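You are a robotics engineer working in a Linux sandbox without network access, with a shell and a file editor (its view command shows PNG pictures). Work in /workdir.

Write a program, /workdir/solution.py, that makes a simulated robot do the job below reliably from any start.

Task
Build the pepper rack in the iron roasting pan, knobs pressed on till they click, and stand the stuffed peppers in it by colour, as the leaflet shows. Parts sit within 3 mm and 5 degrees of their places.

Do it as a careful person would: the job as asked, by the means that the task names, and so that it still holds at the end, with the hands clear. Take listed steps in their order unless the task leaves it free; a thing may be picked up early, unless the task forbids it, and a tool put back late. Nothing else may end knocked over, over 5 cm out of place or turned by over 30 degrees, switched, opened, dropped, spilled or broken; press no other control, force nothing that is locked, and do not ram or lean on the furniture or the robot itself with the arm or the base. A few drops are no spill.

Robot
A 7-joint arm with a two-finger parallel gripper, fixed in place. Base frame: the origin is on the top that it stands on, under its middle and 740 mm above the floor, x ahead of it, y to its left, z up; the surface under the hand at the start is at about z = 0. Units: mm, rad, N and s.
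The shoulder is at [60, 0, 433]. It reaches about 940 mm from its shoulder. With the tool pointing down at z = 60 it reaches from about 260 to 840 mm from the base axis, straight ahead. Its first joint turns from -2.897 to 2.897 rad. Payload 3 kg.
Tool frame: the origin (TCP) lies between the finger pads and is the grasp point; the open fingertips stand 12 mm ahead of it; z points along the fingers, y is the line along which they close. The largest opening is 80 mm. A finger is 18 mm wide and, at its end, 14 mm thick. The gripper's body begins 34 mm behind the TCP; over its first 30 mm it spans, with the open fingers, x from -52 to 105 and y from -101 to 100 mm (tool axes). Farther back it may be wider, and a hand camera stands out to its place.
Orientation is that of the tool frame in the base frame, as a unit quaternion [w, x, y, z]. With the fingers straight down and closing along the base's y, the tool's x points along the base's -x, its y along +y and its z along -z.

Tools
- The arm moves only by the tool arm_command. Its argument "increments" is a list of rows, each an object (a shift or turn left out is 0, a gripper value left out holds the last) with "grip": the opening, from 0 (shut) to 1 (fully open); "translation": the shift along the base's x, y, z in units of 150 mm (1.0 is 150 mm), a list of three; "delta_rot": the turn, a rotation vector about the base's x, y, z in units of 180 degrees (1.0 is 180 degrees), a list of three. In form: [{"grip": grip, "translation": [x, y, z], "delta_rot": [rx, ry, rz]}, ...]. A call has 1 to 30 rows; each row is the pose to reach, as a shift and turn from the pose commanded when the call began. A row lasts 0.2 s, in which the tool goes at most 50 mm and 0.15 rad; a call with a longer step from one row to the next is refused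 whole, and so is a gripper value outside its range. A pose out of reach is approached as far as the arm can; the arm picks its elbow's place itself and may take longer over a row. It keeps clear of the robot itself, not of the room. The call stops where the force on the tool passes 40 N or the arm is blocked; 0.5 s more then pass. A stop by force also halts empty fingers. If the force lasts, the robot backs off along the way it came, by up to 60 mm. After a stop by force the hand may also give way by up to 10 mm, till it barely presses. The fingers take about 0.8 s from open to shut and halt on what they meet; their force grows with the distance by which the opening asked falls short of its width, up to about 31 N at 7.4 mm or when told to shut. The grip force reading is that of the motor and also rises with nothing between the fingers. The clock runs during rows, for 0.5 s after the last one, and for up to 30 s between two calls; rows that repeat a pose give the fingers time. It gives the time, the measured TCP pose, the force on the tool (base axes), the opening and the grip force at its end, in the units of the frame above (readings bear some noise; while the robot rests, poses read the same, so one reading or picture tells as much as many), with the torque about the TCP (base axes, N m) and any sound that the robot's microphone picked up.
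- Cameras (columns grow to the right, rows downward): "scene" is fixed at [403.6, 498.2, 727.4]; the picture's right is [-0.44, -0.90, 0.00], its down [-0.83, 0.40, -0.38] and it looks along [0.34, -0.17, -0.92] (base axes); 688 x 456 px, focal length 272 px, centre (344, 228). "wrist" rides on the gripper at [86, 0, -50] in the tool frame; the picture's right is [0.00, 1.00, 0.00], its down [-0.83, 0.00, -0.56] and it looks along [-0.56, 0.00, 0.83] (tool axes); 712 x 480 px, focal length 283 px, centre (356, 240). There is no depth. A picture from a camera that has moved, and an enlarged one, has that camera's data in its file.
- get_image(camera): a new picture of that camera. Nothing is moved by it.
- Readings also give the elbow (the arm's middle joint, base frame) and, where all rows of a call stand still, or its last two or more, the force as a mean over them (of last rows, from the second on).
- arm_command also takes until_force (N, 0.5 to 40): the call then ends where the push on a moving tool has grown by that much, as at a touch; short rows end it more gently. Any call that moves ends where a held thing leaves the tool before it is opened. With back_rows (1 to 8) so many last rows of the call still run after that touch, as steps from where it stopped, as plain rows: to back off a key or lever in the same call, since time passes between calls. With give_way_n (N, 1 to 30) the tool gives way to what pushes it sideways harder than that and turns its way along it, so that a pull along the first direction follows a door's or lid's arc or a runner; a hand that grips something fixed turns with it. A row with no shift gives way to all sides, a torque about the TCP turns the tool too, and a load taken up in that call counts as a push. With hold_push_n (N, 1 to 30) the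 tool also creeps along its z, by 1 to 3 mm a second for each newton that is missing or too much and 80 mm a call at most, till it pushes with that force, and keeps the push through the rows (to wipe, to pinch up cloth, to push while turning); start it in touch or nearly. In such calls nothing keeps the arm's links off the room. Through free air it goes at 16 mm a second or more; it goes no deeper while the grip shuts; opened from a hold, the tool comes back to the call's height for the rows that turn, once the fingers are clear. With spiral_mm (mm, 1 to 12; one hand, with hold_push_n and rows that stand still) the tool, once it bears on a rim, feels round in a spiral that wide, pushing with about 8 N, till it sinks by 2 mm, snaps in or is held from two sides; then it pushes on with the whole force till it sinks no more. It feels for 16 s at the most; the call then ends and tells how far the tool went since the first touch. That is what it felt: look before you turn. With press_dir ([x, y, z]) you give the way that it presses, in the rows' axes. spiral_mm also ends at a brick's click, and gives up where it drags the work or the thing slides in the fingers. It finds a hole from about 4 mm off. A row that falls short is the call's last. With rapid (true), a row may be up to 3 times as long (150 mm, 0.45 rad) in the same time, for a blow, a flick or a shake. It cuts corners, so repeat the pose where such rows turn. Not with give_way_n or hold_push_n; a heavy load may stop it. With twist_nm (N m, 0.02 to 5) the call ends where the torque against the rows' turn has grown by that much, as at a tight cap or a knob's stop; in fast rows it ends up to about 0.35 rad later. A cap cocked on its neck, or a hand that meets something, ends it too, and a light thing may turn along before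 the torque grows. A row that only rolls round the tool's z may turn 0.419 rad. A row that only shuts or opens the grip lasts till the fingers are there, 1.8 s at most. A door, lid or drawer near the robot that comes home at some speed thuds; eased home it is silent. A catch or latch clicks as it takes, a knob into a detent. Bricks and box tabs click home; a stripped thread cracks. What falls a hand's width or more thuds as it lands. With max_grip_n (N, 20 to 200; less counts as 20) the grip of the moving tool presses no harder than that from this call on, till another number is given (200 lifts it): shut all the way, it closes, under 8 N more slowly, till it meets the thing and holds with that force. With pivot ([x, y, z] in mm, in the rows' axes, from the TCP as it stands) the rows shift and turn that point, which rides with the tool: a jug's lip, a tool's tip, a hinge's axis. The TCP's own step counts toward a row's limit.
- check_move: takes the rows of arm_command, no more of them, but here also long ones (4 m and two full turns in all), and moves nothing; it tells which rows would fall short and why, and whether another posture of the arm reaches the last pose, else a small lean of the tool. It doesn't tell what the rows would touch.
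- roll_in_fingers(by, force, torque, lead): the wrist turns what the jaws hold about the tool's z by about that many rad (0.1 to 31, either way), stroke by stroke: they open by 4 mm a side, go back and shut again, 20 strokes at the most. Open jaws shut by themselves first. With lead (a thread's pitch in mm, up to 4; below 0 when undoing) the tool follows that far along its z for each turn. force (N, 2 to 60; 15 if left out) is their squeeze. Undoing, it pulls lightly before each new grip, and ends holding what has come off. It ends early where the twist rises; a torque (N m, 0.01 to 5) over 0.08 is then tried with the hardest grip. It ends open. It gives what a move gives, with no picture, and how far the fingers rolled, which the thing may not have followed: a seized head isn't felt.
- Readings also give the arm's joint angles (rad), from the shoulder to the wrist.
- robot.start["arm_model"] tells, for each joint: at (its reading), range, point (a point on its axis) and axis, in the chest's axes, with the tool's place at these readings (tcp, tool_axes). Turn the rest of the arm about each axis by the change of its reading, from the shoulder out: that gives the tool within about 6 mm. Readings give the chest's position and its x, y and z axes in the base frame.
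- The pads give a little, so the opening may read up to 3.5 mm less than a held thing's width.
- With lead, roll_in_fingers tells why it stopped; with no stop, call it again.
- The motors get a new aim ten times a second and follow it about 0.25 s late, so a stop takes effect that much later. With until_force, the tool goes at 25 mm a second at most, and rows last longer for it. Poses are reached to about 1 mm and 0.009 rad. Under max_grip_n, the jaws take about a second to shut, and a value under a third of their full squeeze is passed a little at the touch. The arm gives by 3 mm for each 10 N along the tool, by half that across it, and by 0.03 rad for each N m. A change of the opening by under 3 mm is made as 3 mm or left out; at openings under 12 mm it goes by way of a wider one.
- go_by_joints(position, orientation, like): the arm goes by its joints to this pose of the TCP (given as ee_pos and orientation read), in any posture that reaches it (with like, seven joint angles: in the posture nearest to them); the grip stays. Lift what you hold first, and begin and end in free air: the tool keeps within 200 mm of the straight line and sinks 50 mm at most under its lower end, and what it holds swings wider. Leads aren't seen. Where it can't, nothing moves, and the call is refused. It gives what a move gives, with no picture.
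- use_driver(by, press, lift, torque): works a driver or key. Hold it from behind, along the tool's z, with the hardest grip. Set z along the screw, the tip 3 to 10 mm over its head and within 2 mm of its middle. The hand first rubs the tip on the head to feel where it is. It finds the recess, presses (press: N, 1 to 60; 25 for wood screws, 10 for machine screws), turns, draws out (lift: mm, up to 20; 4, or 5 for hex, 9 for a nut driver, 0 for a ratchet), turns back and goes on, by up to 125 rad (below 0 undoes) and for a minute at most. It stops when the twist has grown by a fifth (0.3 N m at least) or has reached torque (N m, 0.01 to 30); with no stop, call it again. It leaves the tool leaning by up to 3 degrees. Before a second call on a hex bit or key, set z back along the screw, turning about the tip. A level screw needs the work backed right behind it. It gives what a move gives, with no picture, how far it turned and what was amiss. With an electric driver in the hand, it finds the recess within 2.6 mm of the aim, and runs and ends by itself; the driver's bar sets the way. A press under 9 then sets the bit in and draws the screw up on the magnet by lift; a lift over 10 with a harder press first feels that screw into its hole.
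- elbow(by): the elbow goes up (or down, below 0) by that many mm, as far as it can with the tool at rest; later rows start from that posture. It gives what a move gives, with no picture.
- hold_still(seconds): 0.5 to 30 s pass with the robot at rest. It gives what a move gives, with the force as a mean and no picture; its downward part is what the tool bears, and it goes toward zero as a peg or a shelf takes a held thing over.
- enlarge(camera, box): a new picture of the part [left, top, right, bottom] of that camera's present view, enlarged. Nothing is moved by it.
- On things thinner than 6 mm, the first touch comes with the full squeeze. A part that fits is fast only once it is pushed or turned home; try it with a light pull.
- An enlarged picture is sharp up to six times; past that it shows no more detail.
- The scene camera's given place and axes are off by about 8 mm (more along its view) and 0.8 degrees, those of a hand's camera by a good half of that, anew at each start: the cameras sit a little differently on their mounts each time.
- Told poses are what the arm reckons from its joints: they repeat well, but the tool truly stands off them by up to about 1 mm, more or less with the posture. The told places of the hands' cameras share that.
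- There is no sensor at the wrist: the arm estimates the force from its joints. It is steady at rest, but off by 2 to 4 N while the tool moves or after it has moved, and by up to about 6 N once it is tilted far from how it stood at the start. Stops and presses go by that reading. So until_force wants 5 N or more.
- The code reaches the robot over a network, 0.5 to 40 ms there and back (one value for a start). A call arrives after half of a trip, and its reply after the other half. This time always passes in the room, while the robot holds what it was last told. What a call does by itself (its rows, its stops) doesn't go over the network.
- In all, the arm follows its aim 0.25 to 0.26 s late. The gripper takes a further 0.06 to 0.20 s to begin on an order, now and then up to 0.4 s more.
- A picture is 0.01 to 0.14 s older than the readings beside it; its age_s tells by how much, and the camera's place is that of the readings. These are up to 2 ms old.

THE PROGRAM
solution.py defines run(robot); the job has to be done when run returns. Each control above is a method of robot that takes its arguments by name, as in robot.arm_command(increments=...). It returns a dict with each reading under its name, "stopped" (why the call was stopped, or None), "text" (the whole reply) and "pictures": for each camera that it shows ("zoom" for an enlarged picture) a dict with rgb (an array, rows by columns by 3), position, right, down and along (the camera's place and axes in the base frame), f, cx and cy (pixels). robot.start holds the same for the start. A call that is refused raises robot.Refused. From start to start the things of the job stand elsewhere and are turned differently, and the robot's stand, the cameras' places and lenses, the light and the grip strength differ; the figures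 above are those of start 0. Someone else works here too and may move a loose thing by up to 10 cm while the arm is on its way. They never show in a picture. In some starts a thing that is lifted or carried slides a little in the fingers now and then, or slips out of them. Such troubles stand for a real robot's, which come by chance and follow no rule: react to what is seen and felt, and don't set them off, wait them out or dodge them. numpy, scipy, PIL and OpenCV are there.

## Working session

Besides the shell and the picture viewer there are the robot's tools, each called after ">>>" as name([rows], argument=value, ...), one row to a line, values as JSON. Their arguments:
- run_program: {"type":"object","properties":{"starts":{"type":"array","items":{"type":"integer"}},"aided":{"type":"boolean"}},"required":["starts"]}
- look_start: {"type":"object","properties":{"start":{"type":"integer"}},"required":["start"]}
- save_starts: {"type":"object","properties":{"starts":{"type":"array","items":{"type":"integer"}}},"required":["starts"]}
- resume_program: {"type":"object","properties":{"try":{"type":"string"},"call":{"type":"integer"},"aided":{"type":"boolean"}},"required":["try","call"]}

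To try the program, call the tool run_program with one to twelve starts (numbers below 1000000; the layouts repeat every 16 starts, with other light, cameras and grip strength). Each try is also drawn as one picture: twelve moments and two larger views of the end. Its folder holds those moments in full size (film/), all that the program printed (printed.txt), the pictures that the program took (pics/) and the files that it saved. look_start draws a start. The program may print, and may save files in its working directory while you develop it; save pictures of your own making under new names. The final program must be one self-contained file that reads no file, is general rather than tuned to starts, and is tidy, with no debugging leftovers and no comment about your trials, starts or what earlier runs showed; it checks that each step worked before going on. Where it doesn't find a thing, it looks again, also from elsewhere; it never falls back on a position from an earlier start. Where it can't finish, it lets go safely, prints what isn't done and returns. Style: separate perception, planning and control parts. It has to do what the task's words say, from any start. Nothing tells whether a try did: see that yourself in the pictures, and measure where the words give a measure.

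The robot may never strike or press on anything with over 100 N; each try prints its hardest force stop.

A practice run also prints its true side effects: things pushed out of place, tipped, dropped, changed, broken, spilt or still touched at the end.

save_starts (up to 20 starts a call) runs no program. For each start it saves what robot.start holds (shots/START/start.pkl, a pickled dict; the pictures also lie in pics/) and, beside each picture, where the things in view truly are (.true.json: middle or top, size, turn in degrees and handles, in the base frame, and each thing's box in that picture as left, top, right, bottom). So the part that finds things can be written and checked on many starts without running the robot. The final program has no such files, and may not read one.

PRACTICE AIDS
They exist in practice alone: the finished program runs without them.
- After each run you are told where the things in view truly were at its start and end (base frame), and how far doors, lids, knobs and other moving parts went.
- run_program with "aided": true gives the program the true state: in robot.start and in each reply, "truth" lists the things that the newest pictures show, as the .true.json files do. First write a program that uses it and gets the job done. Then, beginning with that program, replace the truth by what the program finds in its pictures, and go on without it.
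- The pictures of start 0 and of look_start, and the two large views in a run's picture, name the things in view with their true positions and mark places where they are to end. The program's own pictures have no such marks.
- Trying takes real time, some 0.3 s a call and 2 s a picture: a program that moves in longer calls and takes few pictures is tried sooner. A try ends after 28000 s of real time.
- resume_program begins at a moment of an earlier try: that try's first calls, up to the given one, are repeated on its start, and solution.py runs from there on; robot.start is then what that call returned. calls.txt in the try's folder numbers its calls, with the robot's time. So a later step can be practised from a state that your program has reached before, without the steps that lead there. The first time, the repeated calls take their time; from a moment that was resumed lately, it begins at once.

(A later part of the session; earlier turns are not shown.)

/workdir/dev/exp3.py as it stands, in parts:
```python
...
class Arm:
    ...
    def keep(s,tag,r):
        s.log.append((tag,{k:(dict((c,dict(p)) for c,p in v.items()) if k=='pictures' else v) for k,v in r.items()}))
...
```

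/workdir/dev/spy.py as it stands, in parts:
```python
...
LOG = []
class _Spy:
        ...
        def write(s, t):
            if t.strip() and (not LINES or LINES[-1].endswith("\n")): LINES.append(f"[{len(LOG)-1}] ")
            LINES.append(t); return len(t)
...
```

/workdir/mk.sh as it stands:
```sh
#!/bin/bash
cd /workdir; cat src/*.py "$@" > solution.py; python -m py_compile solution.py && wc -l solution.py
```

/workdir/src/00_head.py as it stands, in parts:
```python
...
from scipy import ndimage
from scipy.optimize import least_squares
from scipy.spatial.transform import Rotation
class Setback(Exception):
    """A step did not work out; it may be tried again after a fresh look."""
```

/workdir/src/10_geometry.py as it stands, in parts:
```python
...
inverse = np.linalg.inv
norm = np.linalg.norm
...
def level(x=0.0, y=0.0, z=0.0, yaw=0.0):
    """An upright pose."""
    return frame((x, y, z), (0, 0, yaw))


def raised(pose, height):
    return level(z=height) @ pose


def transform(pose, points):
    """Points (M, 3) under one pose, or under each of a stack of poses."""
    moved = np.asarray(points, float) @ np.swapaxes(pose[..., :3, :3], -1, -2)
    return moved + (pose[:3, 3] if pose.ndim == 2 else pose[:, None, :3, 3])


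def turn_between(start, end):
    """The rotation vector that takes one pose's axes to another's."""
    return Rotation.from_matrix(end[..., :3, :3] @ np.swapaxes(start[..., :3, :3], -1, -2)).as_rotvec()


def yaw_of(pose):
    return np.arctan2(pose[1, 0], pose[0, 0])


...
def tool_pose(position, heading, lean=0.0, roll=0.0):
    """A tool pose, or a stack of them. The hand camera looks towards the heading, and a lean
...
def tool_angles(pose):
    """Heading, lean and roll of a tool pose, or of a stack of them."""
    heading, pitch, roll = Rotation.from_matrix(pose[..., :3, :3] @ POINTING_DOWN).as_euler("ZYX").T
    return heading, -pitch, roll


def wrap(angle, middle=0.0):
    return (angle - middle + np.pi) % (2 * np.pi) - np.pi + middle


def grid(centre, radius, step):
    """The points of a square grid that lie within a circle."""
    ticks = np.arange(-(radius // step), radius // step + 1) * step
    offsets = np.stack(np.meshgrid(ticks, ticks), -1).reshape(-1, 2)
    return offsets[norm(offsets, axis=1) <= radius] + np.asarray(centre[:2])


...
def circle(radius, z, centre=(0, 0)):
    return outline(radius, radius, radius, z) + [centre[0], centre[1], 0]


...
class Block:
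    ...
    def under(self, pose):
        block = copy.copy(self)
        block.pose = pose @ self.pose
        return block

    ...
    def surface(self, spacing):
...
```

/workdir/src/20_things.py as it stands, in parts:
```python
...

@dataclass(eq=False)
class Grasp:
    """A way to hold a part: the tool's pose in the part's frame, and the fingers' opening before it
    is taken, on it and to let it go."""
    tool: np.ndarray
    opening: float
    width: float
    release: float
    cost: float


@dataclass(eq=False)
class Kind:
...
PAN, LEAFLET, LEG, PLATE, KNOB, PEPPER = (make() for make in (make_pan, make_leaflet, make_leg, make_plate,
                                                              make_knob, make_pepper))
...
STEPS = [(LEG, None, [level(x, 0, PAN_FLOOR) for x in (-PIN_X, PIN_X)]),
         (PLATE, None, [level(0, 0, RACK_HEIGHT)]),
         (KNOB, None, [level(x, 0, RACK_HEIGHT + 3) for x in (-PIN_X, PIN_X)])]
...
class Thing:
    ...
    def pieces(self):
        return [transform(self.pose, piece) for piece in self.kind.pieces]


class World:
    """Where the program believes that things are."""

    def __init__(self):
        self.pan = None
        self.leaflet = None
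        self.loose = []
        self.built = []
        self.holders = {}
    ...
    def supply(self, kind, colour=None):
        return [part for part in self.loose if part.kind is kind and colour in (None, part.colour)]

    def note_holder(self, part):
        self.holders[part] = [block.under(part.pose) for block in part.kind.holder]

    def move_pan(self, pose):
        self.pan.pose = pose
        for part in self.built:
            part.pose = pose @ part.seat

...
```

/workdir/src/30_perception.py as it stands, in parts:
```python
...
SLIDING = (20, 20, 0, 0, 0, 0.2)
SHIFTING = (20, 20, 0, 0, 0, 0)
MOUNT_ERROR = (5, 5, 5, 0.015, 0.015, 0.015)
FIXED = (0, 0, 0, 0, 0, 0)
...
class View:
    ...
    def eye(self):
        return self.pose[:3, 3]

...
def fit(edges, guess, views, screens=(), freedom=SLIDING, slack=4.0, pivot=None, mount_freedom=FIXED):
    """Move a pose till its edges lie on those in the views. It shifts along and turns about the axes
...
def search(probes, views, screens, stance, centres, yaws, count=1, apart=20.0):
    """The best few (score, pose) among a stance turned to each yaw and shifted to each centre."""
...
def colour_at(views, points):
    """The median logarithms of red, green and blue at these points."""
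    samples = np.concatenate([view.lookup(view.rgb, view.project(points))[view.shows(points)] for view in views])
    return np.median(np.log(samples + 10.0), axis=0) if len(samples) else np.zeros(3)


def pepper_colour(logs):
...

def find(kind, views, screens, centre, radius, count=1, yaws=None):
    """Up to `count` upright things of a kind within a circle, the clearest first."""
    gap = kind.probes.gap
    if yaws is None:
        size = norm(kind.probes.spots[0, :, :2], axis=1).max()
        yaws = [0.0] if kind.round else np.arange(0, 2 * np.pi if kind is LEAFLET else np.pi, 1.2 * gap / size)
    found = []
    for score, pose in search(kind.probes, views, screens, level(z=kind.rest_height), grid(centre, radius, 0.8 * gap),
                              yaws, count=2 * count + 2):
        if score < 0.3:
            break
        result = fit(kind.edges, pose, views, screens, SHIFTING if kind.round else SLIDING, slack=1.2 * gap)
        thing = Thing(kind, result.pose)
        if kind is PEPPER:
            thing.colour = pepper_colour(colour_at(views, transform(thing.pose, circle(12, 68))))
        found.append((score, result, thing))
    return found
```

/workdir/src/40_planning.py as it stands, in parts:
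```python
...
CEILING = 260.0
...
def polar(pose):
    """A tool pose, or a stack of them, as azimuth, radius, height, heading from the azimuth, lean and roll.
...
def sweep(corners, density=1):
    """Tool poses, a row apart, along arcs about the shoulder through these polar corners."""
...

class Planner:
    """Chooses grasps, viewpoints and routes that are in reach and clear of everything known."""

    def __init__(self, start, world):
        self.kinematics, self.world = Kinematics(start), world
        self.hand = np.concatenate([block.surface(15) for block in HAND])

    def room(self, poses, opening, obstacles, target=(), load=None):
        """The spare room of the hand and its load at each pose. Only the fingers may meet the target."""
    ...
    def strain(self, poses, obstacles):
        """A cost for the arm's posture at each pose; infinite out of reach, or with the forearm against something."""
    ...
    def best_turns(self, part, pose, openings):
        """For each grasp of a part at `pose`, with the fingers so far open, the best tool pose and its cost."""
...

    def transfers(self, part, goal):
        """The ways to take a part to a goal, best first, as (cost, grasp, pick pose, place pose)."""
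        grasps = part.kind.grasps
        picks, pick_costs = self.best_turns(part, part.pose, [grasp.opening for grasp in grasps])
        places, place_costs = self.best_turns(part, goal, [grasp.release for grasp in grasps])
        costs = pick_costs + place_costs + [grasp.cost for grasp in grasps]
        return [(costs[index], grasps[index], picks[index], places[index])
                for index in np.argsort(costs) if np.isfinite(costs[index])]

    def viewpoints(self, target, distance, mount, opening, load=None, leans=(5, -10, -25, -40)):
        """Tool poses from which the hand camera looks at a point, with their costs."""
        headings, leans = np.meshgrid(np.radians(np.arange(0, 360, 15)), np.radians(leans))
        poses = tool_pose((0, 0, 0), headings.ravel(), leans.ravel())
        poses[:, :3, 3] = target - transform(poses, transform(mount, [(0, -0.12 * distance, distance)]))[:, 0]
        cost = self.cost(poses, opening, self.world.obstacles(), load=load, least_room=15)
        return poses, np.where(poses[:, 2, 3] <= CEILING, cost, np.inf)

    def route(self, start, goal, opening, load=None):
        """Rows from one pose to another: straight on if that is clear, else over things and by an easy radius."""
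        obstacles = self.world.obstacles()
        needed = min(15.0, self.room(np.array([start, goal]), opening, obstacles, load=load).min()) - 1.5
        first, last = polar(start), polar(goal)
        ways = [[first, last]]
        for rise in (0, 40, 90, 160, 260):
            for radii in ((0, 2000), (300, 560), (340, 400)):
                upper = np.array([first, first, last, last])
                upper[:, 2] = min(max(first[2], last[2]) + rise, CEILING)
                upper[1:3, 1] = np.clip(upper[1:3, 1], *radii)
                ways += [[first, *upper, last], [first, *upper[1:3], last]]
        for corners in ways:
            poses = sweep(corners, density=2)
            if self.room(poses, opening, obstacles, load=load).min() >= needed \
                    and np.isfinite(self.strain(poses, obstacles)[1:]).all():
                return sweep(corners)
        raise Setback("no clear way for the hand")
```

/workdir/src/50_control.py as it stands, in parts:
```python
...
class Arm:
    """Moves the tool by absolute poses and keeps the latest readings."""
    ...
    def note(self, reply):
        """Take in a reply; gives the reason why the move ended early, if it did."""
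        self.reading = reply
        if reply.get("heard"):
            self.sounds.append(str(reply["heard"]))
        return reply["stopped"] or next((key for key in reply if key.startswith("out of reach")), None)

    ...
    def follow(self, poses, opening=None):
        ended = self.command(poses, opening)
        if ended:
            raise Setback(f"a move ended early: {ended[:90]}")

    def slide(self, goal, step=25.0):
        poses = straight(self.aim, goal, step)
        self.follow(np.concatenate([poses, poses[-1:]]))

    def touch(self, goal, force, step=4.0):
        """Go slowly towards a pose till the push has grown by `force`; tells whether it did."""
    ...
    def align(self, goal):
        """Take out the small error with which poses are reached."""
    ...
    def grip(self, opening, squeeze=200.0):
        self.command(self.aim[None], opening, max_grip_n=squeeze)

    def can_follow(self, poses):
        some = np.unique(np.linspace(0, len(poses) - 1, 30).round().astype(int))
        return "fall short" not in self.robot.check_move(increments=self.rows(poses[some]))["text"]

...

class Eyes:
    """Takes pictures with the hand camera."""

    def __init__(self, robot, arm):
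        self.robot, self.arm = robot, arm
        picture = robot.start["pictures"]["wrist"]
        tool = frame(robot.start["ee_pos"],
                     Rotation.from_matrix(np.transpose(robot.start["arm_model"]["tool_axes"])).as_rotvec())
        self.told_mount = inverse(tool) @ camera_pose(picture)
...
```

```bash
cd /workdir && python - <<'EOF'
p='/workdir/src/30_perception.py'; s=open(p).read()
s=s[:s.index("def find(kind")]+'''def locate(kind, guess, views, screens, slack=4.0, mount_freedom=FIXED):
    """Fit an upright thing near a guess."""
    return fit(kind.edges, guess, views, screens, SHIFTING if kind.round else SLIDING, slack, mount_freedom=mount_freedom)


def find(kind, views, screens, centre, radius, count=1, mount_freedom=FIXED):
    """Up to `count` upright things of a kind within a circle, the clearest first, each with its fit."""
    gap, size = kind.probes.gap, norm(kind.probes.spots[0, :, :2], axis=1).max()
    yaws = [0.0] if kind.round else np.arange(0, 2 * np.pi if kind is LEAFLET else np.pi, 1.2 * gap / size)
    rated = []
    for score, pose in search(kind.probes, views, screens, level(z=kind.rest_height), grid(centre, radius, 0.8 * gap),
                              yaws, count=2 * count + 2):
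        if score > 0.4:
            result = locate(kind, pose, views, screens, 1.2 * gap, mount_freedom)
            rated.append((score * result.support, Thing(kind, result.pose), result))
    found = []
    print(kind.name, [(round(float(m), 2), round(float(f.support), 2), *t.pose[:2, 3].round().astype(int).tolist()) for m, t, f in rated][:count + 3])  # DEV
    for merit, thing, result in sorted(rated, key=lambda entry: -entry[0]):
        if kind is PEPPER:
            thing.colour = pepper_colour(colour_at(views, transform(thing.pose, circle(12, 68))))
        if merit > 0.3 and (kind is not PEPPER or thing.colour) \\
                and all(norm(thing.middle - other.middle) > 25 for other, _ in found):
            found.append((thing, result))
    return found[:count]
'''
s+="\n\n"
open(p,'w').write(s)

p='/workdir/src/40_planning.py'; s=open(p).read()
a=s.index("    def transfers(self"); b=s.index("    def viewpoints")
s=s[:a]+'''    def picks(self, part, pose):
        return self.best_turns(part, pose, [grasp.opening for grasp in part.kind.grasps])

    def places(self, part, pose):
        return self.best_turns(part, pose, [grasp.release for grasp in part.kind.grasps])

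    def transfers(self, parts, goals, stations):
        """The ways to get one of these like parts on towards its goal, best first. Parts and goals are paired so
        that all can be served, and an awkward goal goes first. A part that can't be taken straight to its
        goal is set down at a station, where it can be taken another way."""
        grasps = parts[0].kind.grasps
        own = np.array([grasp.cost for grasp in grasps])
        picks = [self.picks(part, part.pose) for part in parts]
        places = [self.places(parts[0], goal.pose) for goal in goals]

        def ways(part, pick, spot, place):
            costs = own + pick[1] + place[1]
            return [Transfer(part, spot, grasps[index], pick[0][index], place[0][index], costs[index])
                    for index in np.argsort(costs) if np.isfinite(costs[index])]

        table = [[ways(part, pick, goal, place) for goal, place in zip(goals, places)] for part, pick in zip(parts, picks)]
        costs = np.array([[found[0].cost if found else 1000.0 for found in row] for row in table])
        pairs = sorted(zip(*linear_sum_assignment(costs)), key=lambda pair: -(own + places[pair[1]][1]).min())
        for row, column in pairs:
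            yield from table[row][column]
            for part, pick in zip(parts, picks):
                for station in stations:
                    if (own + self.picks(part, station.pose)[1] + places[column][1]).min() < np.inf:
                        yield from ways(part, pick, station, self.places(part, station.pose))

'''+s[b:]
a=s.index("    def route(self")
s=s[:a]+'''    def routes(self, start, goal, opening, load=None):
        """Clear ways from one pose to another, as rows: straight on, or over things and by an easy radius."""
        obstacles = self.world.obstacles()
        needed = min(15.0, self.room(np.array([start, goal]), opening, obstacles, load=load).min()) - 1.5
        first, last = polar(start), polar(goal)
        ways = [[first, last]]
        for rise in (0, 40, 90, 160):
            for radii in ((0, 2000), (300, 560), (340, 400)):
                upper = np.array([first, first, last, last])
                upper[:, 2] = min(max(first[2], last[2]) + rise, CEILING)
                upper[1:3, 1] = np.clip(upper[1:3, 1], *radii)
                ways += [[first, *upper, last], [first, *upper[1:3], last]]
        for corners in ways:
            poses = sweep(corners, density=2)
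            if self.room(poses, opening, obstacles, load=load).min() >= needed \\
                    and np.isfinite(self.strain(poses, obstacles)[1:]).all():
                yield sweep(corners)


'''
s=s.replace('''class Planner:''','''@dataclass
class Transfer:
    """One move of a part: where it goes, how it is held, and the tool's poses at both ends."""
    part: Thing
    spot: Spot
    grasp: Grasp
    pick: np.ndarray
    place: np.ndarray
    cost: float


class Planner:''')
open(p,'w').write(s)

p='/workdir/src/00_head.py'; s=open(p).read()
s=s.replace("import least_squares","import least_squares, linear_sum_assignment"); open(p,'w').write(s)

p='/workdir/src/20_things.py'; s=open(p).read()
s=s.replace('''class World:''','''@dataclass(eq=False)
class Spot:
    """A place for a part, as a pose in the frame of the thing that it belongs to."""
    owner: Thing
    offset: np.ndarray

    @property
    def pose(self):
        return self.owner.pose @ self.offset


class World:''')
open(p,'w').write(s)

p='/workdir/src/50_control.py'; s=open(p).read()
a=s.index("    def can_follow"); b=s.index("class Eyes")
s=s[:a]+'''    def can_follow(self, poses, keep=()):
        """Ask the robot about some of these rows, among them those to keep."""
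        some = np.unique(np.r_[np.linspace(0, len(poses) - 1, 30 - len(keep)).round(), keep].astype(int))
        return "fall short" not in self.robot.check_move(increments=self.rows(poses[some]))["text"]

    def raise_elbow(self):
        """The elbow drifts sideways in long moves; swing it up again."""
        if abs(self.reading["joint angles"][2]) > 0.5:
            try:
                self.note(self.robot.elbow(by=200))
            except self.robot.Refused:
                pass


'''+s[b:]
open(p,'w').write(s)
EOF
cat > src/60_job.py <<'EOF'
# ======================================================================================== the job

class Job:
    def __init__(self, robot):
        self.world = World()
        self.arm = Arm(robot)
        self.eyes = Eyes(robot, self.arm)
        self.planner = Planner(robot.start, self.world)
        self.held, self.in_hand, self.grasp = None, None, None

    # ---- moving and looking

    def load(self, kind=None, in_hand=None):
        if kind is None and self.held is None:
            return None
        kind, in_hand = (self.held.kind, self.in_hand) if kind is None else (kind, in_hand)
        return np.concatenate([block.under(in_hand).surface(8) for block in kind.blocks])

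    def travel(self, goal, opening=None):
        arm = self.arm
        if polar(arm.aim)[1] > 280:
            arm.raise_elbow()
        for route in self.planner.routes(arm.aim, goal, max(arm.opening, opening or 0), self.load()):
            if arm.can_follow(route):
                return arm.follow(route, opening)
        raise Setback("no clear way for the hand")

    def look(self, points=None):
        carried = [] if self.held is None else [transform(self.arm.pose @ self.in_hand, p) for p in self.held.kind.pieces]
        return self.eyes.look(points, carried)

    def view_of(self, target, distance, points=None, heading=None, lean=-20.0):
        poses, cost = self.planner.viewpoints(target, distance, self.eyes.camera.mount, self.arm.opening, self.load())
        headings, leans, _ = tool_angles(poses)
        cost += np.abs(leans - np.radians(lean)) * 3
        if heading is not None:
            cost += 2 * np.abs(wrap(headings - heading))
        for index in np.argsort(cost)[:4]:
            if np.isfinite(cost[index]):
                try:
                    self.travel(poses[index])
                    return self.look(points)
                except Setback as e:
                    print("viewpoint", e)
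        raise Setback("no viewpoint")

    # ---- taking stock

    def scan(self):
        arm, views = self.arm, []
        start = polar(arm.aim)
        side = 1 if start[0] > 0 else -1
        stops = [(np.radians(azimuth * side), radius, CEILING, 0, np.radians(lean), 0) for azimuth, radius, lean in
                 ((65, 340, 0), (20, 340, 0), (-25, 340, 0), (-70, 340, 0),
                  (-70, 320, -25), (-25, 320, -25), (20, 320, -25), (65, 320, -25))]
        corners = [start, np.r_[start[:2], CEILING, start[3:]], np.r_[start[0], 340, CEILING, start[3:]]]
        for stop in stops:
            arm.follow(sweep(corners + [np.array(stop)]))
            views.append(self.look())
            corners = [np.array(stop)]
        return views

    def best(self, kind, views, centre, radius, count=1, calibrating=False):
        found = find(kind, views, self.world.screens(), centre, radius, count, MOUNT_ERROR if calibrating else FIXED)
        if len(found) < count:
            raise Setback(f"a {kind.name} was not found")
        if calibrating:
            self.eyes.camera.mount = self.eyes.camera.mount @ found[0][1].mount_error
            self.show_mount()
        return [thing for thing, _ in found]

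    def show_mount(self):
        error = inverse(self.eyes.told_mount) @ self.eyes.camera.mount
        print(" mount", error[:3, 3].round(1), np.degrees(turn_between(np.eye(4), error)).round(2))

    def survey(self):
        world = self.world
        views = self.scan()
        world.pan, = self.best(PAN, views, (300, 0), 600, calibrating=True)
        world.leaflet, = self.best(LEAFLET, views, world.pan.middle, 420)
        plate, = self.best(PLATE, views, world.pan.middle, 520, calibrating=True)
        world.loose.append(plate)
        azimuth = polar(tool_pose(plate.middle, 0))[0]
        close = [self.view_of(plate.middle + (dx, dy, 0), distance, None, azimuth + np.radians(heading), lean)
                 for heading, lean, distance, dx, dy in ((-70, -25, 240, 0, 0), (-20, 5, 230, 30, 0), (20, -40, 200, 0, 30),
                                                         (70, -10, 240, -30, 0), (120, -25, 190, 0, -30))]
        result = locate(PLATE, plate.pose, close, world.screens(), 9, MOUNT_ERROR)
        self.eyes.camera.mount = self.eyes.camera.mount @ result.mount_error
        plate.pose = result.pose
        print("calibration", round(result.support, 2), result.count)
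        self.show_mount()
        views += close
        world.loose += self.best(LEG, close, plate.middle, 230, 2)
        world.loose += self.best(KNOB, close, plate.middle, 300, 2)
        self.relocate(world.pan, [self.view_of(world.pan.middle, 260)], 10)
        peppers = [thing for thing, _ in find(PEPPER, views, world.screens(), world.pan.middle, 520, 11)]
        middle = np.median([pepper.middle for pepper in peppers], axis=0)
        world.loose += peppers
        near = [self.view_of(middle, 260)]
        for pepper in peppers:
            world.loose.remove(pepper)
        world.loose += self.best(PEPPER, near, middle, 200, 11)
        print([p.colour[0] for p in world.supply(PEPPER)], world.leaflet.pose[:2, 3].round(), np.degrees(yaw_of(world.leaflet.pose)).round())
        for part in world.loose:
            world.note_holder(part)

    def relocate(self, thing, views, slack=4.0):
        """Fit a thing anew where it is believed to be."""
        world = self.world
        edges = world.rack_edges if thing is world.pan else thing.kind.edges
        screens = world.screens(thing) + (thing.pieces() if thing.kind in (LEG, PLATE) else [])
        result = fit(edges, thing.pose, views, screens, SHIFTING if thing.kind.round else SLIDING, slack)
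        print(" see", thing.name, round(result.support, 2), result.count, (result.pose - thing.pose)[:2, 3].round(1),
              round(np.degrees(yaw_of(result.pose) - yaw_of(thing.pose)), 2))
        if result.support < 0.4:
            raise Setback(f"the {thing.name} is not where it was")
        if thing is world.pan:
            world.move_pan(result.pose)
        else:
            thing.pose = result.pose

    def measure_in_hand(self):
        kind = self.held.kind
        view = self.eyes.look(transform(self.arm.pose @ self.in_hand, np.concatenate(kind.pieces)))
        tool = view.carrier
        pivot = level(*tool[:3, 3], tool_angles(tool)[0])
        result = fit(kind.edges_in_hand, tool @ self.in_hand, [view], (), (3, 0.5, 3, 0.01, 0.1, 0.03), 3.0, pivot)
        change = inverse(pivot) @ result.pose @ inverse(tool @ self.in_hand) @ pivot
        print(" in hand", round(result.support, 2), result.count, change[:3, 3].round(1),
              np.degrees(turn_between(np.eye(4), change)).round(1), self.arm.opening)
        DEV.append((len(LOG) - 1, kind.name, self.in_hand, self.eyes.camera.mount, self.arm.opening, tool))
        if self.arm.opening < self.grasp.width - 4:
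            raise Setback("the part slipped out")

    # ---- picking and placing

    def take(self, part, grasp, pick):
        arm, kind = self.arm, part.kind
        hold = inverse(part.pose) @ pick
        self.travel(raised(pick, kind.hover), grasp.opening)
        self.relocate(part, [self.look(np.concatenate(part.pieces()))])
        pick = part.pose @ hold
        arm.slide(raised(pick, 28))
        arm.align(raised(pick, 28))
        if arm.touch(level(z=-28) @ arm.aim, 8.0):
            raise Setback("the fingers met something")
        arm.grip(0, kind.squeeze)
        if abs(arm.opening - grasp.width) > 3:
            raise Setback("the fingers did not close on the part")
        self.held, self.grasp, self.in_hand = part, grasp, inverse(arm.pose) @ part.pose
        self.world.loose.remove(part)
        self.measure_in_hand()
        arm.slide(raised(arm.aim, 24), 8)
        arm.slide(raised(arm.aim, kind.hover - 24))
        self.measure_in_hand()

    def seat(self, spot, place, final):
        arm, world, part = self.arm, self.world, self.held
        kind = part.kind
        turned = min(spot.offset @ kind.turns, key=lambda t: norm(turn_between(world.pan.pose @ t, place @ self.in_hand)))
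        self.travel(raised(place, kind.hover))
        self.measure_in_hand()
        self.relocate(world.pan, [self.look(world.pan.pieces()[0])])
        place = world.pan.pose @ turned @ inverse(self.in_hand)
        height = 52 if kind is PEPPER else 28
        arm.slide(raised(place, height))
        arm.align(raised(place, height))
        arm.sounds.clear()
        if not arm.touch(level(z=-height - 8) @ arm.aim, kind.push, 3):
            raise Setback("the part met nothing")
        if kind is KNOB:
            arm.touch(level(z=-8) @ arm.aim, 22, 1)
        gap = (arm.pose - place)[:3, 3]
        print(" seated", gap.round(1), arm.sounds, arm.reading["wrist_force"])
        if gap[2] > 3:
            self.measure_in_hand()
            raise Setback("the part did not go home")
        arm.grip(self.grasp.release)
        part.pose, self.held = spot.pose, None
        part.seat = spot.offset
        (world.built if final else world.loose).append(part)
        arm.slide(raised(arm.aim, 20), 10)
        arm.slide(raised(arm.aim, kind.hover - 20))
        view = self.look(world.pan.pieces()[0])
        self.relocate(world.pan, [view])
        screens = world.screens(part) + (part.pieces() if part.kind in (LEG, PLATE) else [])
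        result = fit(kind.edges, part.pose, [view], screens, SHIFTING if kind.round else SLIDING)
        print(" check", round(result.support, 2), result.count, (result.pose - part.pose)[:2, 3].round(1))

    def feasible(self, move):
        kind, planner = move.part.kind, self.planner
        above, over = raised(move.pick, kind.hover), raised(move.place, kind.hover)
        there = next(planner.routes(self.arm.aim, above, move.grasp.opening), None)
        self.world.loose.remove(move.part)
        on = next(planner.routes(above, over, move.grasp.width, self.load(kind, inverse(move.pick) @ move.part.pose)), None)
        self.world.loose.append(move.part)
        if there is None or on is None:
            print("no route", there is None, on is None)
            return False
        rows = np.concatenate([there, [move.pick, above], on, [move.place]])
        fine = self.arm.can_follow(rows, [len(there) - 1, len(there), len(there) + 1, len(rows) - 2])
        if not fine:
            print("refused")
        return fine

    def run(self):
        world = self.world
        self.survey()
        for kind, colour, seats in STEPS:
            goals = [Spot(world.pan, seat) for seat in seats]
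            while goals:
                parts = world.supply(kind, colour)
                stations = [g for g in goals if all(norm(p.pose[:2, 3] - g.pose[:2, 3]) > 20 for p in parts)] * (kind is LEG)
                move = next(filter(self.feasible, self.planner.transfers(parts, stations or goals, stations)), None)
                if move is None:
                    raise Setback("no plan")
                print(move.part.name, round(move.cost, 1), np.degrees(polar(move.pick)[3:5]).round(), np.degrees(polar(move.place)[3:5]).round(),
                      move.grasp.tool[:3, 3], np.degrees(tool_angles(move.grasp.tool)[0]).round(), self.arm.reading["time_s"])
                self.take(move.part, move.grasp, move.pick)
                self.seat(move.spot, move.place, True)
                goals.remove(move.spot)


DEV = []


def run(robot):
    job = Job(robot)
    try:
        job.run()
        print("DONE")
    except Setback as setback:
        print("SETBACK", setback)
        job.eyes.look()
    finally:
        robot.get_image(camera="scene")
        _pk.dump(DEV, open("dev.pkl", "wb"))
EOF
./mk.sh dev/spy.py
```

```text
1312 solution.py
```

>>> run_program(starts=[0,1,3,5,10,15], aided=true)

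```text
start 0: the program ran to its end; ended at 335 s after 308 calls; force stops 0; side effects: none; picture: runs/014_start0/film.png
truly, at the start (base frame, mm): iron roasting pan middle [543.0, 153.0, 10.0], turned -136.0 degrees; rack leg middle [361.0, 28.0, 38.0], turned -135.0 degrees; rack leg middle [312.0, -22.0, 38.0], turned -135.0 degrees; holed plate middle [393.0, -153.0, 29.0], turned -135.0 degrees; stuffed pepper middle [763.0, 438.0, 40.0], turned -135.0 degrees; stuffed pepper middle [763.0, 358.0, 40.0], turned -135.0 degrees; stuffed pepper middle [684.0, 279.0, 40.0], turned -135.0 degrees; stuffed pepper middle [763.0, 279.0, 40.0], turned -135.0 degrees; stuffed pepper middle [723.0, 398.0, 40.0], turned -135.0 degrees; stuffed pepper middle [644.0, 319.0, 40.0], turned -135.0 degrees; stuffed pepper middle [842.0, 358.0, 40.0], turned -135.0 degrees; stuffed pepper middle [723.0, 319.0, 40.0], turned -135.0 degrees; stuffed pepper middle [684.0, 358.0, 40.0], turned -135.0 degrees; stuffed pepper middle [803.0, 398.0, 40.0], turned -135.0 degrees; stuffed pepper middle [723.0, 240.0, 40.0], turned -135.0 degrees; wooden knob middle [275.0, -76.0, 24.0], turned -110.0 degrees
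truly, at the end (base frame, mm): iron roasting pan middle [543.0, 153.0, 10.0], turned -136.0 degrees; rack leg middle [624.0, 231.0, 35.0], turned -136.0 degrees; holed plate middle [542.0, 152.0, 52.0], turned -136.0 degrees; stuffed pepper middle [763.0, 438.0, 40.0], turned -135.0 degrees; stuffed pepper middle [763.0, 358.0, 40.0], turned -135.0 degrees; stuffed pepper middle [684.0, 279.0, 40.0], turned -135.0 degrees; stuffed pepper middle [763.0, 279.0, 40.0], turned -135.0 degrees; stuffed pepper middle [590.0, 137.0, 40.0], turned 179.0 degrees; stuffed pepper middle [555.0, 103.0, 40.0], turned 178.0 degrees; stuffed pepper middle [842.0, 358.0, 40.0], turned -135.0 degrees; stuffed pepper middle [495.0, 167.0, 40.0], turned 179.0 degrees; stuffed pepper middle [579.0, 187.0, 40.0], turned -136.0 degrees; stuffed pepper middle [507.0, 119.0, 40.0], turned 59.0 degrees; stuffed pepper middle [543.0, 153.0, 40.0], turned -121.0 degrees; wooden knob middle [624.0, 231.0, 64.0], turned 24.0 degrees; wooden knob middle [460.0, 74.0, 64.0], turned -76.0 degrees
cpu 28 calls 309 line 1248, in run
    move = next(filter(self.feasible, self.planner.transfers(parts, stations or goals, stations)), None)
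  File "solution.py", line 852, in transfers
    grasps = parts[0].kind.grasps
             ~~~~~^^^
IndexError: list index out of range

start 1: the program ran to its end; ended at 33 s after 122 calls; force stops 0; side effects: none; picture: runs/014_start1/film.png
truly, at the start (base frame, mm): iron roasting pan middle [278.0, -95.0, 10.0], turned -137.0 degrees; rack leg middle [114.0, -220.0, 38.0], turned -135.0 degrees; rack leg middle [64.0, -269.0, 38.0], turned -135.0 degrees; holed plate middle [146.0, -400.0, 29.0], turned -135.0 degrees; stuffed pepper middle [516.0, 190.0, 40.0], turned -135.0 degrees; stuffed pepper middle [516.0, 111.0, 40.0], turned -135.0 degrees; stuffed pepper middle [436.0, 32.0, 40.0], turned -135.0 degrees; stuffed pepper middle [515.0, 32.0, 40.0], turned -135.0 degrees; stuffed pepper middle [476.0, 151.0, 40.0], turned -135.0 degrees; stuffed pepper middle [397.0, 71.0, 40.0], turned -135.0 degrees; stuffed pepper middle [595.0, 111.0, 40.0], turned -135.0 degrees; stuffed pepper middle [476.0, 71.0, 40.0], turned -135.0 degrees; stuffed pepper middle [436.0, 111.0, 40.0], turned -135.0 degrees; stuffed pepper middle [555.0, 150.0, 40.0], turned -135.0 degrees; stuffed pepper middle [476.0, -8.0, 40.0], turned -135.0 degrees; wooden knob middle [28.0, -337.0, 24.0], turned 25.0 degrees
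truly, at the end (base frame, mm): iron roasting pan middle [278.0, -95.0, 10.0], turned -137.0 degrees; rack leg middle [114.0, -220.0, 38.0], turned -135.0 degrees; rack leg middle [64.0, -269.0, 38.0], turned -135.0 degrees; holed plate middle [146.0, -400.0, 29.0], turned -135.0 degrees; stuffed pepper middle [516.0, 190.0, 40.0], turned -135.0 degrees; stuffed pepper middle [516.0, 111.0, 40.0], turned -135.0 degrees; stuffed pepper middle [436.0, 32.0, 40.0], turned -135.0 degrees; stuffed pepper middle [515.0, 32.0, 40.0], turned -135.0 degrees; stuffed pepper middle [476.0, 151.0, 40.0], turned -135.0 degrees; stuffed pepper middle [397.0, 71.0, 40.0], turned -135.0 degrees; stuffed pepper middle [595.0, 111.0, 40.0], turned -135.0 degrees; stuffed pepper middle [476.0, 71.0, 40.0], turned -135.0 degrees; stuffed pepper middle [436.0, 111.0, 40.0], turned -135.0 degrees; stuffed pepper middle [555.0, 150.0, 40.0], turned -135.0 degrees; stuffed pepper middle [476.0, -8.0, 40.0], turned -135.0 degrees; wooden knob middle [28.0, -337.0, 24.0], turned 25.0 degrees
cpu 13 calls 123 74, 178, -368)]
[16]  mount [  2.2   1.  -11.1] [ 0.04 -0.02 -0.06]
[42] viewpoint no clear way for the hand
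[68] viewpoint no clear way for the hand
[94] viewpoint no clear way for the hand
[120] viewpoint no clear way for the hand
[120] SETBACK no viewpoint

start 3: the program ran to its end; ended at 337 s after 311 calls; force stops 0; side effects: none; picture: runs/014_start3/film.png
truly, at the start (base frame, mm): iron roasting pan middle [373.0, -78.0, 10.0], turned 135.0 degrees; rack leg middle [136.0, -172.0, 38.0], turned -135.0 degrees; rack leg middle [86.0, -222.0, 38.0], turned -135.0 degrees; holed plate middle [167.0, -353.0, 29.0], turned -135.0 degrees; stuffed pepper middle [551.0, 225.0, 40.0], turned -135.0 degrees; stuffed pepper middle [551.0, 146.0, 40.0], turned -135.0 degrees; stuffed pepper middle [472.0, 67.0, 40.0], turned -135.0 degrees; stuffed pepper middle [551.0, 67.0, 40.0], turned -135.0 degrees; stuffed pepper middle [511.0, 186.0, 40.0], turned -135.0 degrees; stuffed pepper middle [432.0, 107.0, 40.0], turned -135.0 degrees; stuffed pepper middle [630.0, 146.0, 40.0], turned -135.0 degrees; stuffed pepper middle [511.0, 107.0, 40.0], turned -135.0 degrees; stuffed pepper middle [472.0, 146.0, 40.0], turned -135.0 degrees; stuffed pepper middle [590.0, 186.0, 40.0], turned -135.0 degrees; stuffed pepper middle [511.0, 27.0, 40.0], turned -135.0 degrees; wooden knob middle [37.0, -271.0, 24.0], turned 45.0 degrees
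truly, at the end (base frame, mm): iron roasting pan middle [373.0, -78.0, 10.0], turned 135.0 degrees; holed plate middle [373.0, -78.0, 52.0], turned -46.0 degrees; stuffed pepper middle [551.0, 225.0, 40.0], turned -135.0 degrees; stuffed pepper middle [551.0, 146.0, 40.0], turned -135.0 degrees; stuffed pepper middle [472.0, 67.0, 40.0], turned -135.0 degrees; stuffed pepper middle [551.0, 67.0, 40.0], turned -135.0 degrees; stuffed pepper middle [388.0, -29.0, 40.0], turned -91.0 degrees; stuffed pepper middle [423.0, -64.0, 40.0], turned -91.0 degrees; stuffed pepper middle [374.0, -79.0, 40.0], turned -151.0 degrees; stuffed pepper middle [359.0, -126.0, 40.0], turned -91.0 degrees; stuffed pepper middle [472.0, 146.0, 40.0], turned -135.0 degrees; stuffed pepper middle [410.0, -114.0, 40.0], turned -151.0 degrees; stuffed pepper middle [339.0, -44.0, 40.0], turned -155.0 degrees; wooden knob middle [293.0, 3.0, 64.0], turned 89.0 degrees; wooden knob middle [452.0, -159.0, 64.0], turned 134.0 degrees; pepper filling block middle [531.0, 126.0, 18.0], turned -135.0 degrees
cpu 29 calls 312 line 1248, in run
    move = next(filter(self.feasible, self.planner.transfers(parts, stations or goals, stations)), None)
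  File "solution.py", line 852, in transfers
    grasps = parts[0].kind.grasps
             ~~~~~^^^
IndexError: list index out of range

start 5: the program ran to its end; ended at 184 s after 174 calls; force stops 0; side effects: none; picture: runs/014_start5/film.png
truly, at the start (base frame, mm): iron roasting pan middle [283.0, 72.0, 10.0], turned -89.0 degrees; rack leg middle [236.0, -125.0, 38.0], turned -90.0 degrees; rack leg middle [236.0, -195.0, 38.0], turned -90.0 degrees; holed plate middle [386.0, -230.0, 29.0], turned -90.0 degrees; stuffed pepper middle [230.0, 449.0, 40.0], turned -90.0 degrees; stuffed pepper middle [286.0, 393.0, 40.0], turned -90.0 degrees; stuffed pepper middle [286.0, 281.0, 40.0], turned -90.0 degrees; stuffed pepper middle [342.0, 337.0, 40.0], turned -90.0 degrees; stuffed pepper middle [230.0, 393.0, 40.0], turned -90.0 degrees; stuffed pepper middle [230.0, 281.0, 40.0], turned -90.0 degrees; stuffed pepper middle [342.0, 449.0, 40.0], turned -90.0 degrees; stuffed pepper middle [286.0, 337.0, 40.0], turned -90.0 degrees; stuffed pepper middle [230.0, 337.0, 40.0], turned -90.0 degrees; stuffed pepper middle [286.0, 449.0, 40.0], turned -90.0 degrees; stuffed pepper middle [342.0, 281.0, 40.0], turned -90.0 degrees; wooden knob middle [236.0, -265.0, 24.0], turned 90.0 degrees
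truly, at the end (base frame, mm): iron roasting pan middle [283.0, 72.0, 10.0], turned -89.0 degrees; holed plate middle [282.0, 72.0, 52.0], turned -89.0 degrees; stuffed pepper middle [230.0, 449.0, 40.0], turned -90.0 degrees; stuffed pepper middle [286.0, 393.0, 40.0], turned -90.0 degrees; stuffed pepper middle [286.0, 281.0, 40.0], turned -90.0 degrees; stuffed pepper middle [342.0, 337.0, 40.0], turned -90.0 degrees; stuffed pepper middle [230.0, 393.0, 40.0], turned -90.0 degrees; stuffed pepper middle [230.0, 281.0, 40.0], turned -90.0 degrees; stuffed pepper middle [342.0, 449.0, 40.0], turned -90.0 degrees; stuffed pepper middle [286.0, 337.0, 40.0], turned -90.0 degrees; stuffed pepper middle [230.0, 337.0, 40.0], turned -90.0 degrees; stuffed pepper middle [286.0, 449.0, 40.0], turned -90.0 degrees; stuffed pepper middle [342.0, 281.0, 40.0], turned -90.0 degrees; wooden knob middle [281.0, 187.0, 64.0], turned -164.0 degrees; wooden knob middle [285.0, -42.0, 64.0], turned -43.0 degrees; pepper filling block middle [286.0, 365.0, 18.0], turned -90.0 degrees
cpu 21 calls 175 .0, 2.6, -0.3]
[167]  see pan 0.86 181 [ 0.  -0.1] 0.07
[167]  check 0.94 59 [0.1 0.9]
[168] yellow pepper 2.9 [ -0. -32.] [ -5. -32.] [ 0.  0. 66.] 0.0 180.7
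[172]  see yellow pepper 0.38 15 [ 0.6 -1.1] 0.0
[172] SETBACK the yellow pepper is not where it was

start 10: the program ran to its end; ended at 479 s after 439 calls; force stops 0; side effects: none; picture: runs/014_start10/film.png
truly, at the start (base frame, mm): iron roasting pan middle [492.0, -109.0, 10.0], turned -46.0 degrees; rack leg middle [611.0, -273.0, 38.0], turned -46.0 degrees; rack leg middle [659.0, -323.0, 38.0], turned -46.0 degrees; holed plate middle [791.0, -243.0, 29.0], turned -46.0 degrees; stuffed pepper middle [199.0, 127.0, 40.0], turned -45.0 degrees; stuffed pepper middle [278.0, 127.0, 40.0], turned -45.0 degrees; stuffed pepper middle [357.0, 47.0, 40.0], turned -45.0 degrees; stuffed pepper middle [357.0, 127.0, 40.0], turned -45.0 degrees; stuffed pepper middle [238.0, 87.0, 40.0], turned -45.0 degrees; stuffed pepper middle [317.0, 8.0, 40.0], turned -45.0 degrees; stuffed pepper middle [278.0, 206.0, 40.0], turned -45.0 degrees; stuffed pepper middle [317.0, 87.0, 40.0], turned -45.0 degrees; stuffed pepper middle [278.0, 47.0, 40.0], turned -45.0 degrees; stuffed pepper middle [238.0, 166.0, 40.0], turned -45.0 degrees; stuffed pepper middle [397.0, 87.0, 40.0], turned -45.0 degrees; wooden knob middle [705.0, -407.0, 24.0], turned -170.0 degrees
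truly, at the end (base frame, mm): iron roasting pan middle [492.0, -109.0, 10.0], turned -46.0 degrees; rack leg middle [571.0, -192.0, 35.0], turned -46.0 degrees; holed plate middle [492.0, -110.0, 52.0], turned -46.0 degrees; stuffed pepper middle [577.0, -133.0, 40.0], turned -31.0 degrees; stuffed pepper middle [408.0, -85.0, 40.0], turned -46.0 degrees; stuffed pepper middle [514.0, -195.0, 40.0], turned -16.0 degrees; stuffed pepper middle [472.0, -26.0, 40.0], turned -32.0 degrees; stuffed pepper middle [541.0, -97.0, 40.0], turned -17.0 degrees; stuffed pepper middle [507.0, -60.0, 40.0], turned -1.0 degrees; stuffed pepper middle [477.0, -159.0, 40.0], turned -51.0 degrees; stuffed pepper middle [444.0, -122.0, 40.0], turned -1.0 degrees; stuffed pepper middle [459.0, -75.0, 40.0], turned -61.0 degrees; stuffed pepper middle [493.0, -110.0, 40.0], turned -61.0 degrees; stuffed pepper middle [527.0, -147.0, 40.0], turned -61.0 degrees; wooden knob middle [571.0, -192.0, 64.0], turned -156.0 degrees; wooden knob middle [412.0, -28.0, 64.0], turned 40.0 degrees
cpu 34 calls 440 1. ] [0.2 2.  9.5] 25.4
[429]  in hand 0.87 74 [ 1.5  0.  -0.7] [-0.2  1.8  1.5] 25.4
[430]  see pan 0.95 155 [-0.6 -0.1] -0.01
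[434]  seated [0.4 0.1 0. ] [] [1.8, -0.7, -0.1]
[438]  see pan 0.96 128 [0.2 0.4] -0.01
[438]  check 0.4 16 [-0.1 -0.7]
[438] DONE

start 15: the program ran to its end; ended at 463 s after 433 calls; force stops 0; side effects: none; picture: runs/014_start15/film.png
truly, at the start (base frame, mm): iron roasting pan middle [264.0, 178.0, 10.0], turned -89.0 degrees; rack leg middle [215.0, -27.0, 38.0], turned -89.0 degrees; rack leg middle [216.0, -97.0, 38.0], turned -89.0 degrees; holed plate middle [366.0, -129.0, 29.0], turned -89.0 degrees; stuffed pepper middle [230.0, 549.0, 40.0], turned -90.0 degrees; stuffed pepper middle [286.0, 493.0, 40.0], turned -90.0 degrees; stuffed pepper middle [286.0, 381.0, 40.0], turned -90.0 degrees; stuffed pepper middle [342.0, 437.0, 40.0], turned -90.0 degrees; stuffed pepper middle [230.0, 493.0, 40.0], turned -90.0 degrees; stuffed pepper middle [230.0, 381.0, 40.0], turned -90.0 degrees; stuffed pepper middle [342.0, 549.0, 40.0], turned -90.0 degrees; stuffed pepper middle [286.0, 437.0, 40.0], turned -90.0 degrees; stuffed pepper middle [230.0, 437.0, 40.0], turned -90.0 degrees; stuffed pepper middle [286.0, 549.0, 40.0], turned -90.0 degrees; stuffed pepper middle [342.0, 381.0, 40.0], turned -90.0 degrees; wooden knob middle [245.0, -170.0, 24.0], turned 1.0 degrees
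truly, at the end (base frame, mm): iron roasting pan middle [264.0, 178.0, 10.0], turned -89.0 degrees; rack leg middle [266.0, 64.0, 35.0], turned -89.0 degrees; holed plate middle [265.0, 178.0, 52.0], turned -89.0 degrees; stuffed pepper middle [223.0, 103.0, 40.0], turned -164.0 degrees; stuffed pepper middle [308.0, 254.0, 40.0], turned -149.0 degrees; stuffed pepper middle [220.0, 253.0, 40.0], turned -149.0 degrees; stuffed pepper middle [309.0, 105.0, 40.0], turned -149.0 degrees; stuffed pepper middle [221.0, 203.0, 40.0], turned -134.0 degrees; stuffed pepper middle [308.0, 204.0, 40.0], turned -134.0 degrees; stuffed pepper middle [221.0, 152.0, 40.0], turned -148.0 degrees; stuffed pepper middle [309.0, 155.0, 40.0], turned -119.0 degrees; stuffed pepper middle [264.0, 228.0, 40.0], turned -89.0 degrees; stuffed pepper middle [265.0, 180.0, 40.0], turned -89.0 degrees; stuffed pepper middle [266.0, 129.0, 40.0], turned -104.0 degrees; wooden knob middle [266.0, 64.0, 64.0], turned 62.0 degrees; wooden knob middle [263.0, 293.0, 64.0], turned -74.0 degrees
cpu 35 calls 434 [ 0.6 -0.2 -1.3] 25.6
[423]  in hand 0.94 82 [-0.7 -0.2 -0.1] [ 0.6 -0.3 -0.1] 25.6
[424]  see pan 0.89 93 [ 0.6 -0.4] 0.29
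[428]  seated [-0.3 -0.1  0.2] [] [-0.4, -1.5, -1.6]
[432]  see pan 0.93 113 [0.2 0.2] 0.04
[432]  check 0.42 17 [-0.4  0.2]
[432] DONE
```

```bash
cd /workdir && for s in 0 1 3 5; do echo == $s; grep -v '^ *File\|^ *~\|\^\^' runs/014_start$s/out.txt | awk '/\] leg [0-9]/{exit} {print}' | cut -c1-150 | head -16; done; sed -n '17,50p' runs/014_start3/out.txt | cut -c1-110
```

```text
== 0
[16] pan [(0.47, 0.71, -2, 132), (0.55, 0.83, 541, 150), (0.37, 0.65, 64, 85), (0.2, 0.37, 713, 330)]
[16]  mount [-2.6 -1.3 -4.6] [ 0.07 -0.69 -0.48]
[16] leaflet [(0.45, 0.7, 715, 45), (0.42, 0.7, 715, 45), (0.18, 0.31, 627, 118), (0.41, 0.69, 715, 45)]
[16] plate [(0.86, 0.96, 394, -153), (0.54, 0.76, 358, -188), (0.53, 0.75, 429, -118), (0.44, 0.64, 346, -140)]
[16]  mount [-1.  -2.2 -4.8] [-0.11 -0.82 -0.53]
[32] calibration 1.0 933
[32]  mount [-1.3 -2.1 -4.2] [-0.03 -0.8  -0.68]
[32] leg [(0.7, 0.9, 312, -23), (0.68, 0.94, 361, 27), (0.43, 0.68, 326, -37), (0.45, 0.74, 300, -11), (0.38, 0.68, 370, 17)]
[32] knob [(0.76, 1.0, 275, -76), (0.27, 0.37, 380, -103), (0.73, 0.99, 228, -105), (0.24, 0.33, 428, -118), (0.21, 0.29, 308, -176)]
[35]  see pan 0.99 159 [1.4 2.2] 0.18
[35] pepper [(0.85, 0.98, 643, 319), (0.8, 1.0, 722, 319), (0.78, 1.0, 722, 398), (0.76, 1.0, 682, 279), (0.72, 0.95, 683, 359), (0.73, 1.0, 762, 359)
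[38] pepper [(0.8, 1.0, 644, 318), (0.6, 0.75, 684, 279), (0.67, 0.85, 723, 318), (0.79, 1.0, 763, 279), (0.61, 0.78, 683, 357), (0.73, 0.93, 723, 397
[38] ['g', 'r', 'r', 'y', 'r', 'g', 'g', 'y', 'r', 'y', 'y'] [715.  45.] -126.0
== 1
[16] pan [(0.76, 0.96, 277, -97), (0.35, 0.58, 70, 81), (0.43, 0.76, 15, 124), (0.27, 0.5, 301, -69)]
[16]  mount [  1.3  -1.8 -11.2] [-0.12  0.09  0.02]
[16] leaflet [(0.52, 0.78, 464, -192), (0.48, 0.78, 464, -192), (0.21, 0.33, 561, -51), (0.18, 0.3, 382, -125)]
[16] plate [(0.89, 0.98, 142, -402), (0.67, 0.87, 106, -438), (0.48, 0.7, 95, -389), (0.51, 0.74, 178, -368)]
[16]  mount [  2.2   1.  -11.1] [ 0.04 -0.02 -0.06]
[42] viewpoint no clear way for the hand
[68] viewpoint no clear way for the hand
[94] viewpoint no clear way for the hand
[120] viewpoint no clear way for the hand
[120] SETBACK no viewpoint
== 3
[16] pan [(0.8, 0.9, 371, -77), (0.51, 0.78, 378, -88), (0.38, 0.62, 66, 81), (0.39, 0.64, 13, 128)]
[16]  mount [-0.4  0.5 -7.3] [-0.3  -0.28  0.39]
[16] leaflet [(0.46, 0.68, 427, -249), (0.45, 0.68, 427, -249), (0.4, 0.68, 427, -249), (0.39, 0.68, 427, -249)]
[16] plate [(0.91, 1.0, 167, -352), (0.61, 0.81, 132, -387), (0.53, 0.75, 202, -317), (0.46, 0.67, 153, -305)]
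[16]  mount [-0.  -0.1 -7.2] [-0.48 -0.3   0.37]
[33] calibration 1.0 928
[33]  mount [-0.3  0.8 -7.3] [-0.41 -0.26  0.39]
[33] leg [(0.83, 0.93, 86, -222), (0.78, 0.91, 136, -173), (0.56, 0.77, 71, -207), (0.68, 0.98, 376, -448), (0.49, 0.71, 102, -237)]
[33] knob [(0.78, 1.0, 36, -271), (0.3, 0.41, 120, -339), (0.23, 0.32, 189, -267), (0.25, 0.35, 201, -319), (0.69, 0.99, -13, -320)]
[36]  see pan 0.96 153 [ 1.1 -0.2] 0.03
[36] pepper [(0.8, 0.88, 549, 146), (0.63, 0.7, 431, 106), (0.71, 0.78, 510, 106), (0.81, 0.9, 510, 185), (0.81, 0.91, 549, 67), (0.61, 0.69, 470, 146
[39] pepper [(0.66, 0.82, 511, 185), (0.8, 1.0, 433, 108), (0.76, 0.95, 472, 69), (0.72, 0.9, 511, 107), (0.6, 0.75, 550, 146), (0.67, 0.85, 551, 225)
[39] ['g', 'y', 'r', 'g', 'r', 'y', 'r', 'g', 'r', 'y', 'y'] [ 427. -249.] -134.0
== 5
[16] pan [(0.88, 0.96, 283, 72), (0.27, 0.45, 71, 90), (0.32, 0.52, 306, 390), (0.22, 0.38, 27, 168)]
[16]  mount [-1.  -3.2  8.4] [0.22 0.2  0.22]
[16] leaflet [(0.45, 0.75, 488, 183), (0.2, 0.34, 366, 134), (0.12, 0.22, 368, 156), (0.21, 0.39, -24, 210)]
[16] plate [(0.81, 0.97, 386, -230), (0.57, 0.81, 386, -280), (0.5, 0.74, 387, -180), (0.38, 0.64, 343, -206)]
[16]  mount [ 0.  -2.3  8.1] [0.19 0.1  0.17]
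[34] calibration 1.0 945
[34]  mount [ 0.1 -0.9  8.4] [0.53 0.07 0.13]
[34] leg [(0.69, 0.8, 236, -126), (0.72, 0.88, 237, -195), (0.47, 0.69, 252, -126), (0.47, 0.72, 217, -195), (0.46, 0.73, 253, -195)]
[34] knob [(0.83, 0.99, 236, -265), (0.73, 0.99, 283, -318), (0.3, 0.46, 344, -255), (0.29, 0.44, 429, -157), (0.24, 0.38, 344, -303)]
[38]  see pan 1.0 160 [0.3 0.5] 0.05
[38] pepper [(0.67, 0.74, 286, 335), (0.74, 0.82, 230, 391), (0.7, 0.78, 286, 391), (0.6, 0.68, 230, 280), (0.74, 0.84, 341, 335), (0.63, 0.72, 286, 2
[41] pepper [(0.8, 1.0, 231, 281), (0.8, 1.0, 286, 336), (0.6, 0.75, 231, 392), (0.64, 0.8, 231, 447), (0.56, 0.7, 286, 392), (0.8, 1.0, 286, 281), (0
[41] ['g', 'g', 'r', 'g', 'y', 'r', 'g', 'r', 'r', 'y', 'y'] [488. 183.] -85.0
[53]  in hand 0.77 89 [ 0.9  0.3 -2. ] [ 0.8  2.4 -0.2] 7.6
[56]  in hand 0.76 87 [ 0.3  1.3 -1.5] [-1.  -0.5 -0.2] 7.6
[57]  see pan 1.0 84 [ 0.8 -0.1] -0.07
[61]  seated [-0.1  0.2  0.2] [] [1.7, -1.2, 1.6]
[65]  see pan 1.0 104 [-0.5  0.1] 0.08
[65]  check 0.84 112 [0.1 0.8]
[66] leg 3.1 [ 21. -42.] [ 44. -42.] [ 0.  0. 43.] 90.0 81.8
[69]  see leg 0.79 114 [0.2 0.5] 0.39
[75]  in hand 0.96 73 [-11.4   0.3 -15. ] [  0.  -20.   -0.4] 7.8
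[78]  in hand 0.91 69 [-10.8   0.3 -13.7] [  0.  -19.5  -0.3] 7.8
[81]  in hand 0.86 67 [ -9.5   0.3 -16.6] [  0.  -15.9  -0.6] 7.8
[82]  see pan 0.97 92 [-0.4  0. ] 0.07
[86]  seated [-0.4 -0.3  0. ] [] [0.0, 0.7, 1.2]
[90]  see pan 0.96 105 [-0.1  0.1] -0.02
[90]  check 0.74 107 [-0.5  0.2]
[91] plate 1.1 [28. -0.] [58. -0.] [0. 0. 3.] 90.0 107.6
[94]  see plate 0.96 165 [0.2 0. ] -0.03
[100]  in hand 0.95 162 [-0.5 -0.2  0.3] [-0.1 -0.  -0.3] 68.6
[103]  in hand 0.88 150 [-0.6 -0.2  0.4] [-0.1 -0.  -0.3] 68.6
[106]  in hand 0.88 150 [-0.6 -0.2  0.4] [-0.  -0.1 -0.2] 68.6
[107]  see pan 0.91 67 [ 0.7 -0.7] 0.02
[109]  seated [-0.1 -0.1 -0.8] [] [0.1, 0.7, -2.5]
[113]  see pan 0.84 202 [-0.  -0.3] -0.26
[113]  check 0.98 167 [ 0. -0.]
[114] knob 1.8 [ 50. -36.] [ -1. -36.] [ 0.  0. 25.] 0.0 132.8
[117]  see knob 0.93 55 [ 0.4 -0.5] 0.0
[123]  in hand 0.96 53 [-0.3 -0.2  0.5] [-0.2  0.1  1. ] 26.5
[126]  in hand 1.0 54 [-0.3 -0.2  0.7] [-0.2  0.  -0.2] 26.5
[129]  in hand 0.93 50 [-0.3 -0.1  0.9] [-0.1  0.2 -2.1] 26.5
[130]  see pan 0.68 100 [-0.1 -0.4] -0.08
[135]  seated [ 0.7  0.1 -0.6] ['snap'] [1.6, 0.2, -0.2]
[139]  see pan 0.7 86 [0.1 0.2] -0.19
[139]  check 0.95 54 [-0.  -0.4]
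[140] knob 0.4 [-2. -0.] [ 6. -0.] [ 0.  0. 25.] 0.0 159.6
```

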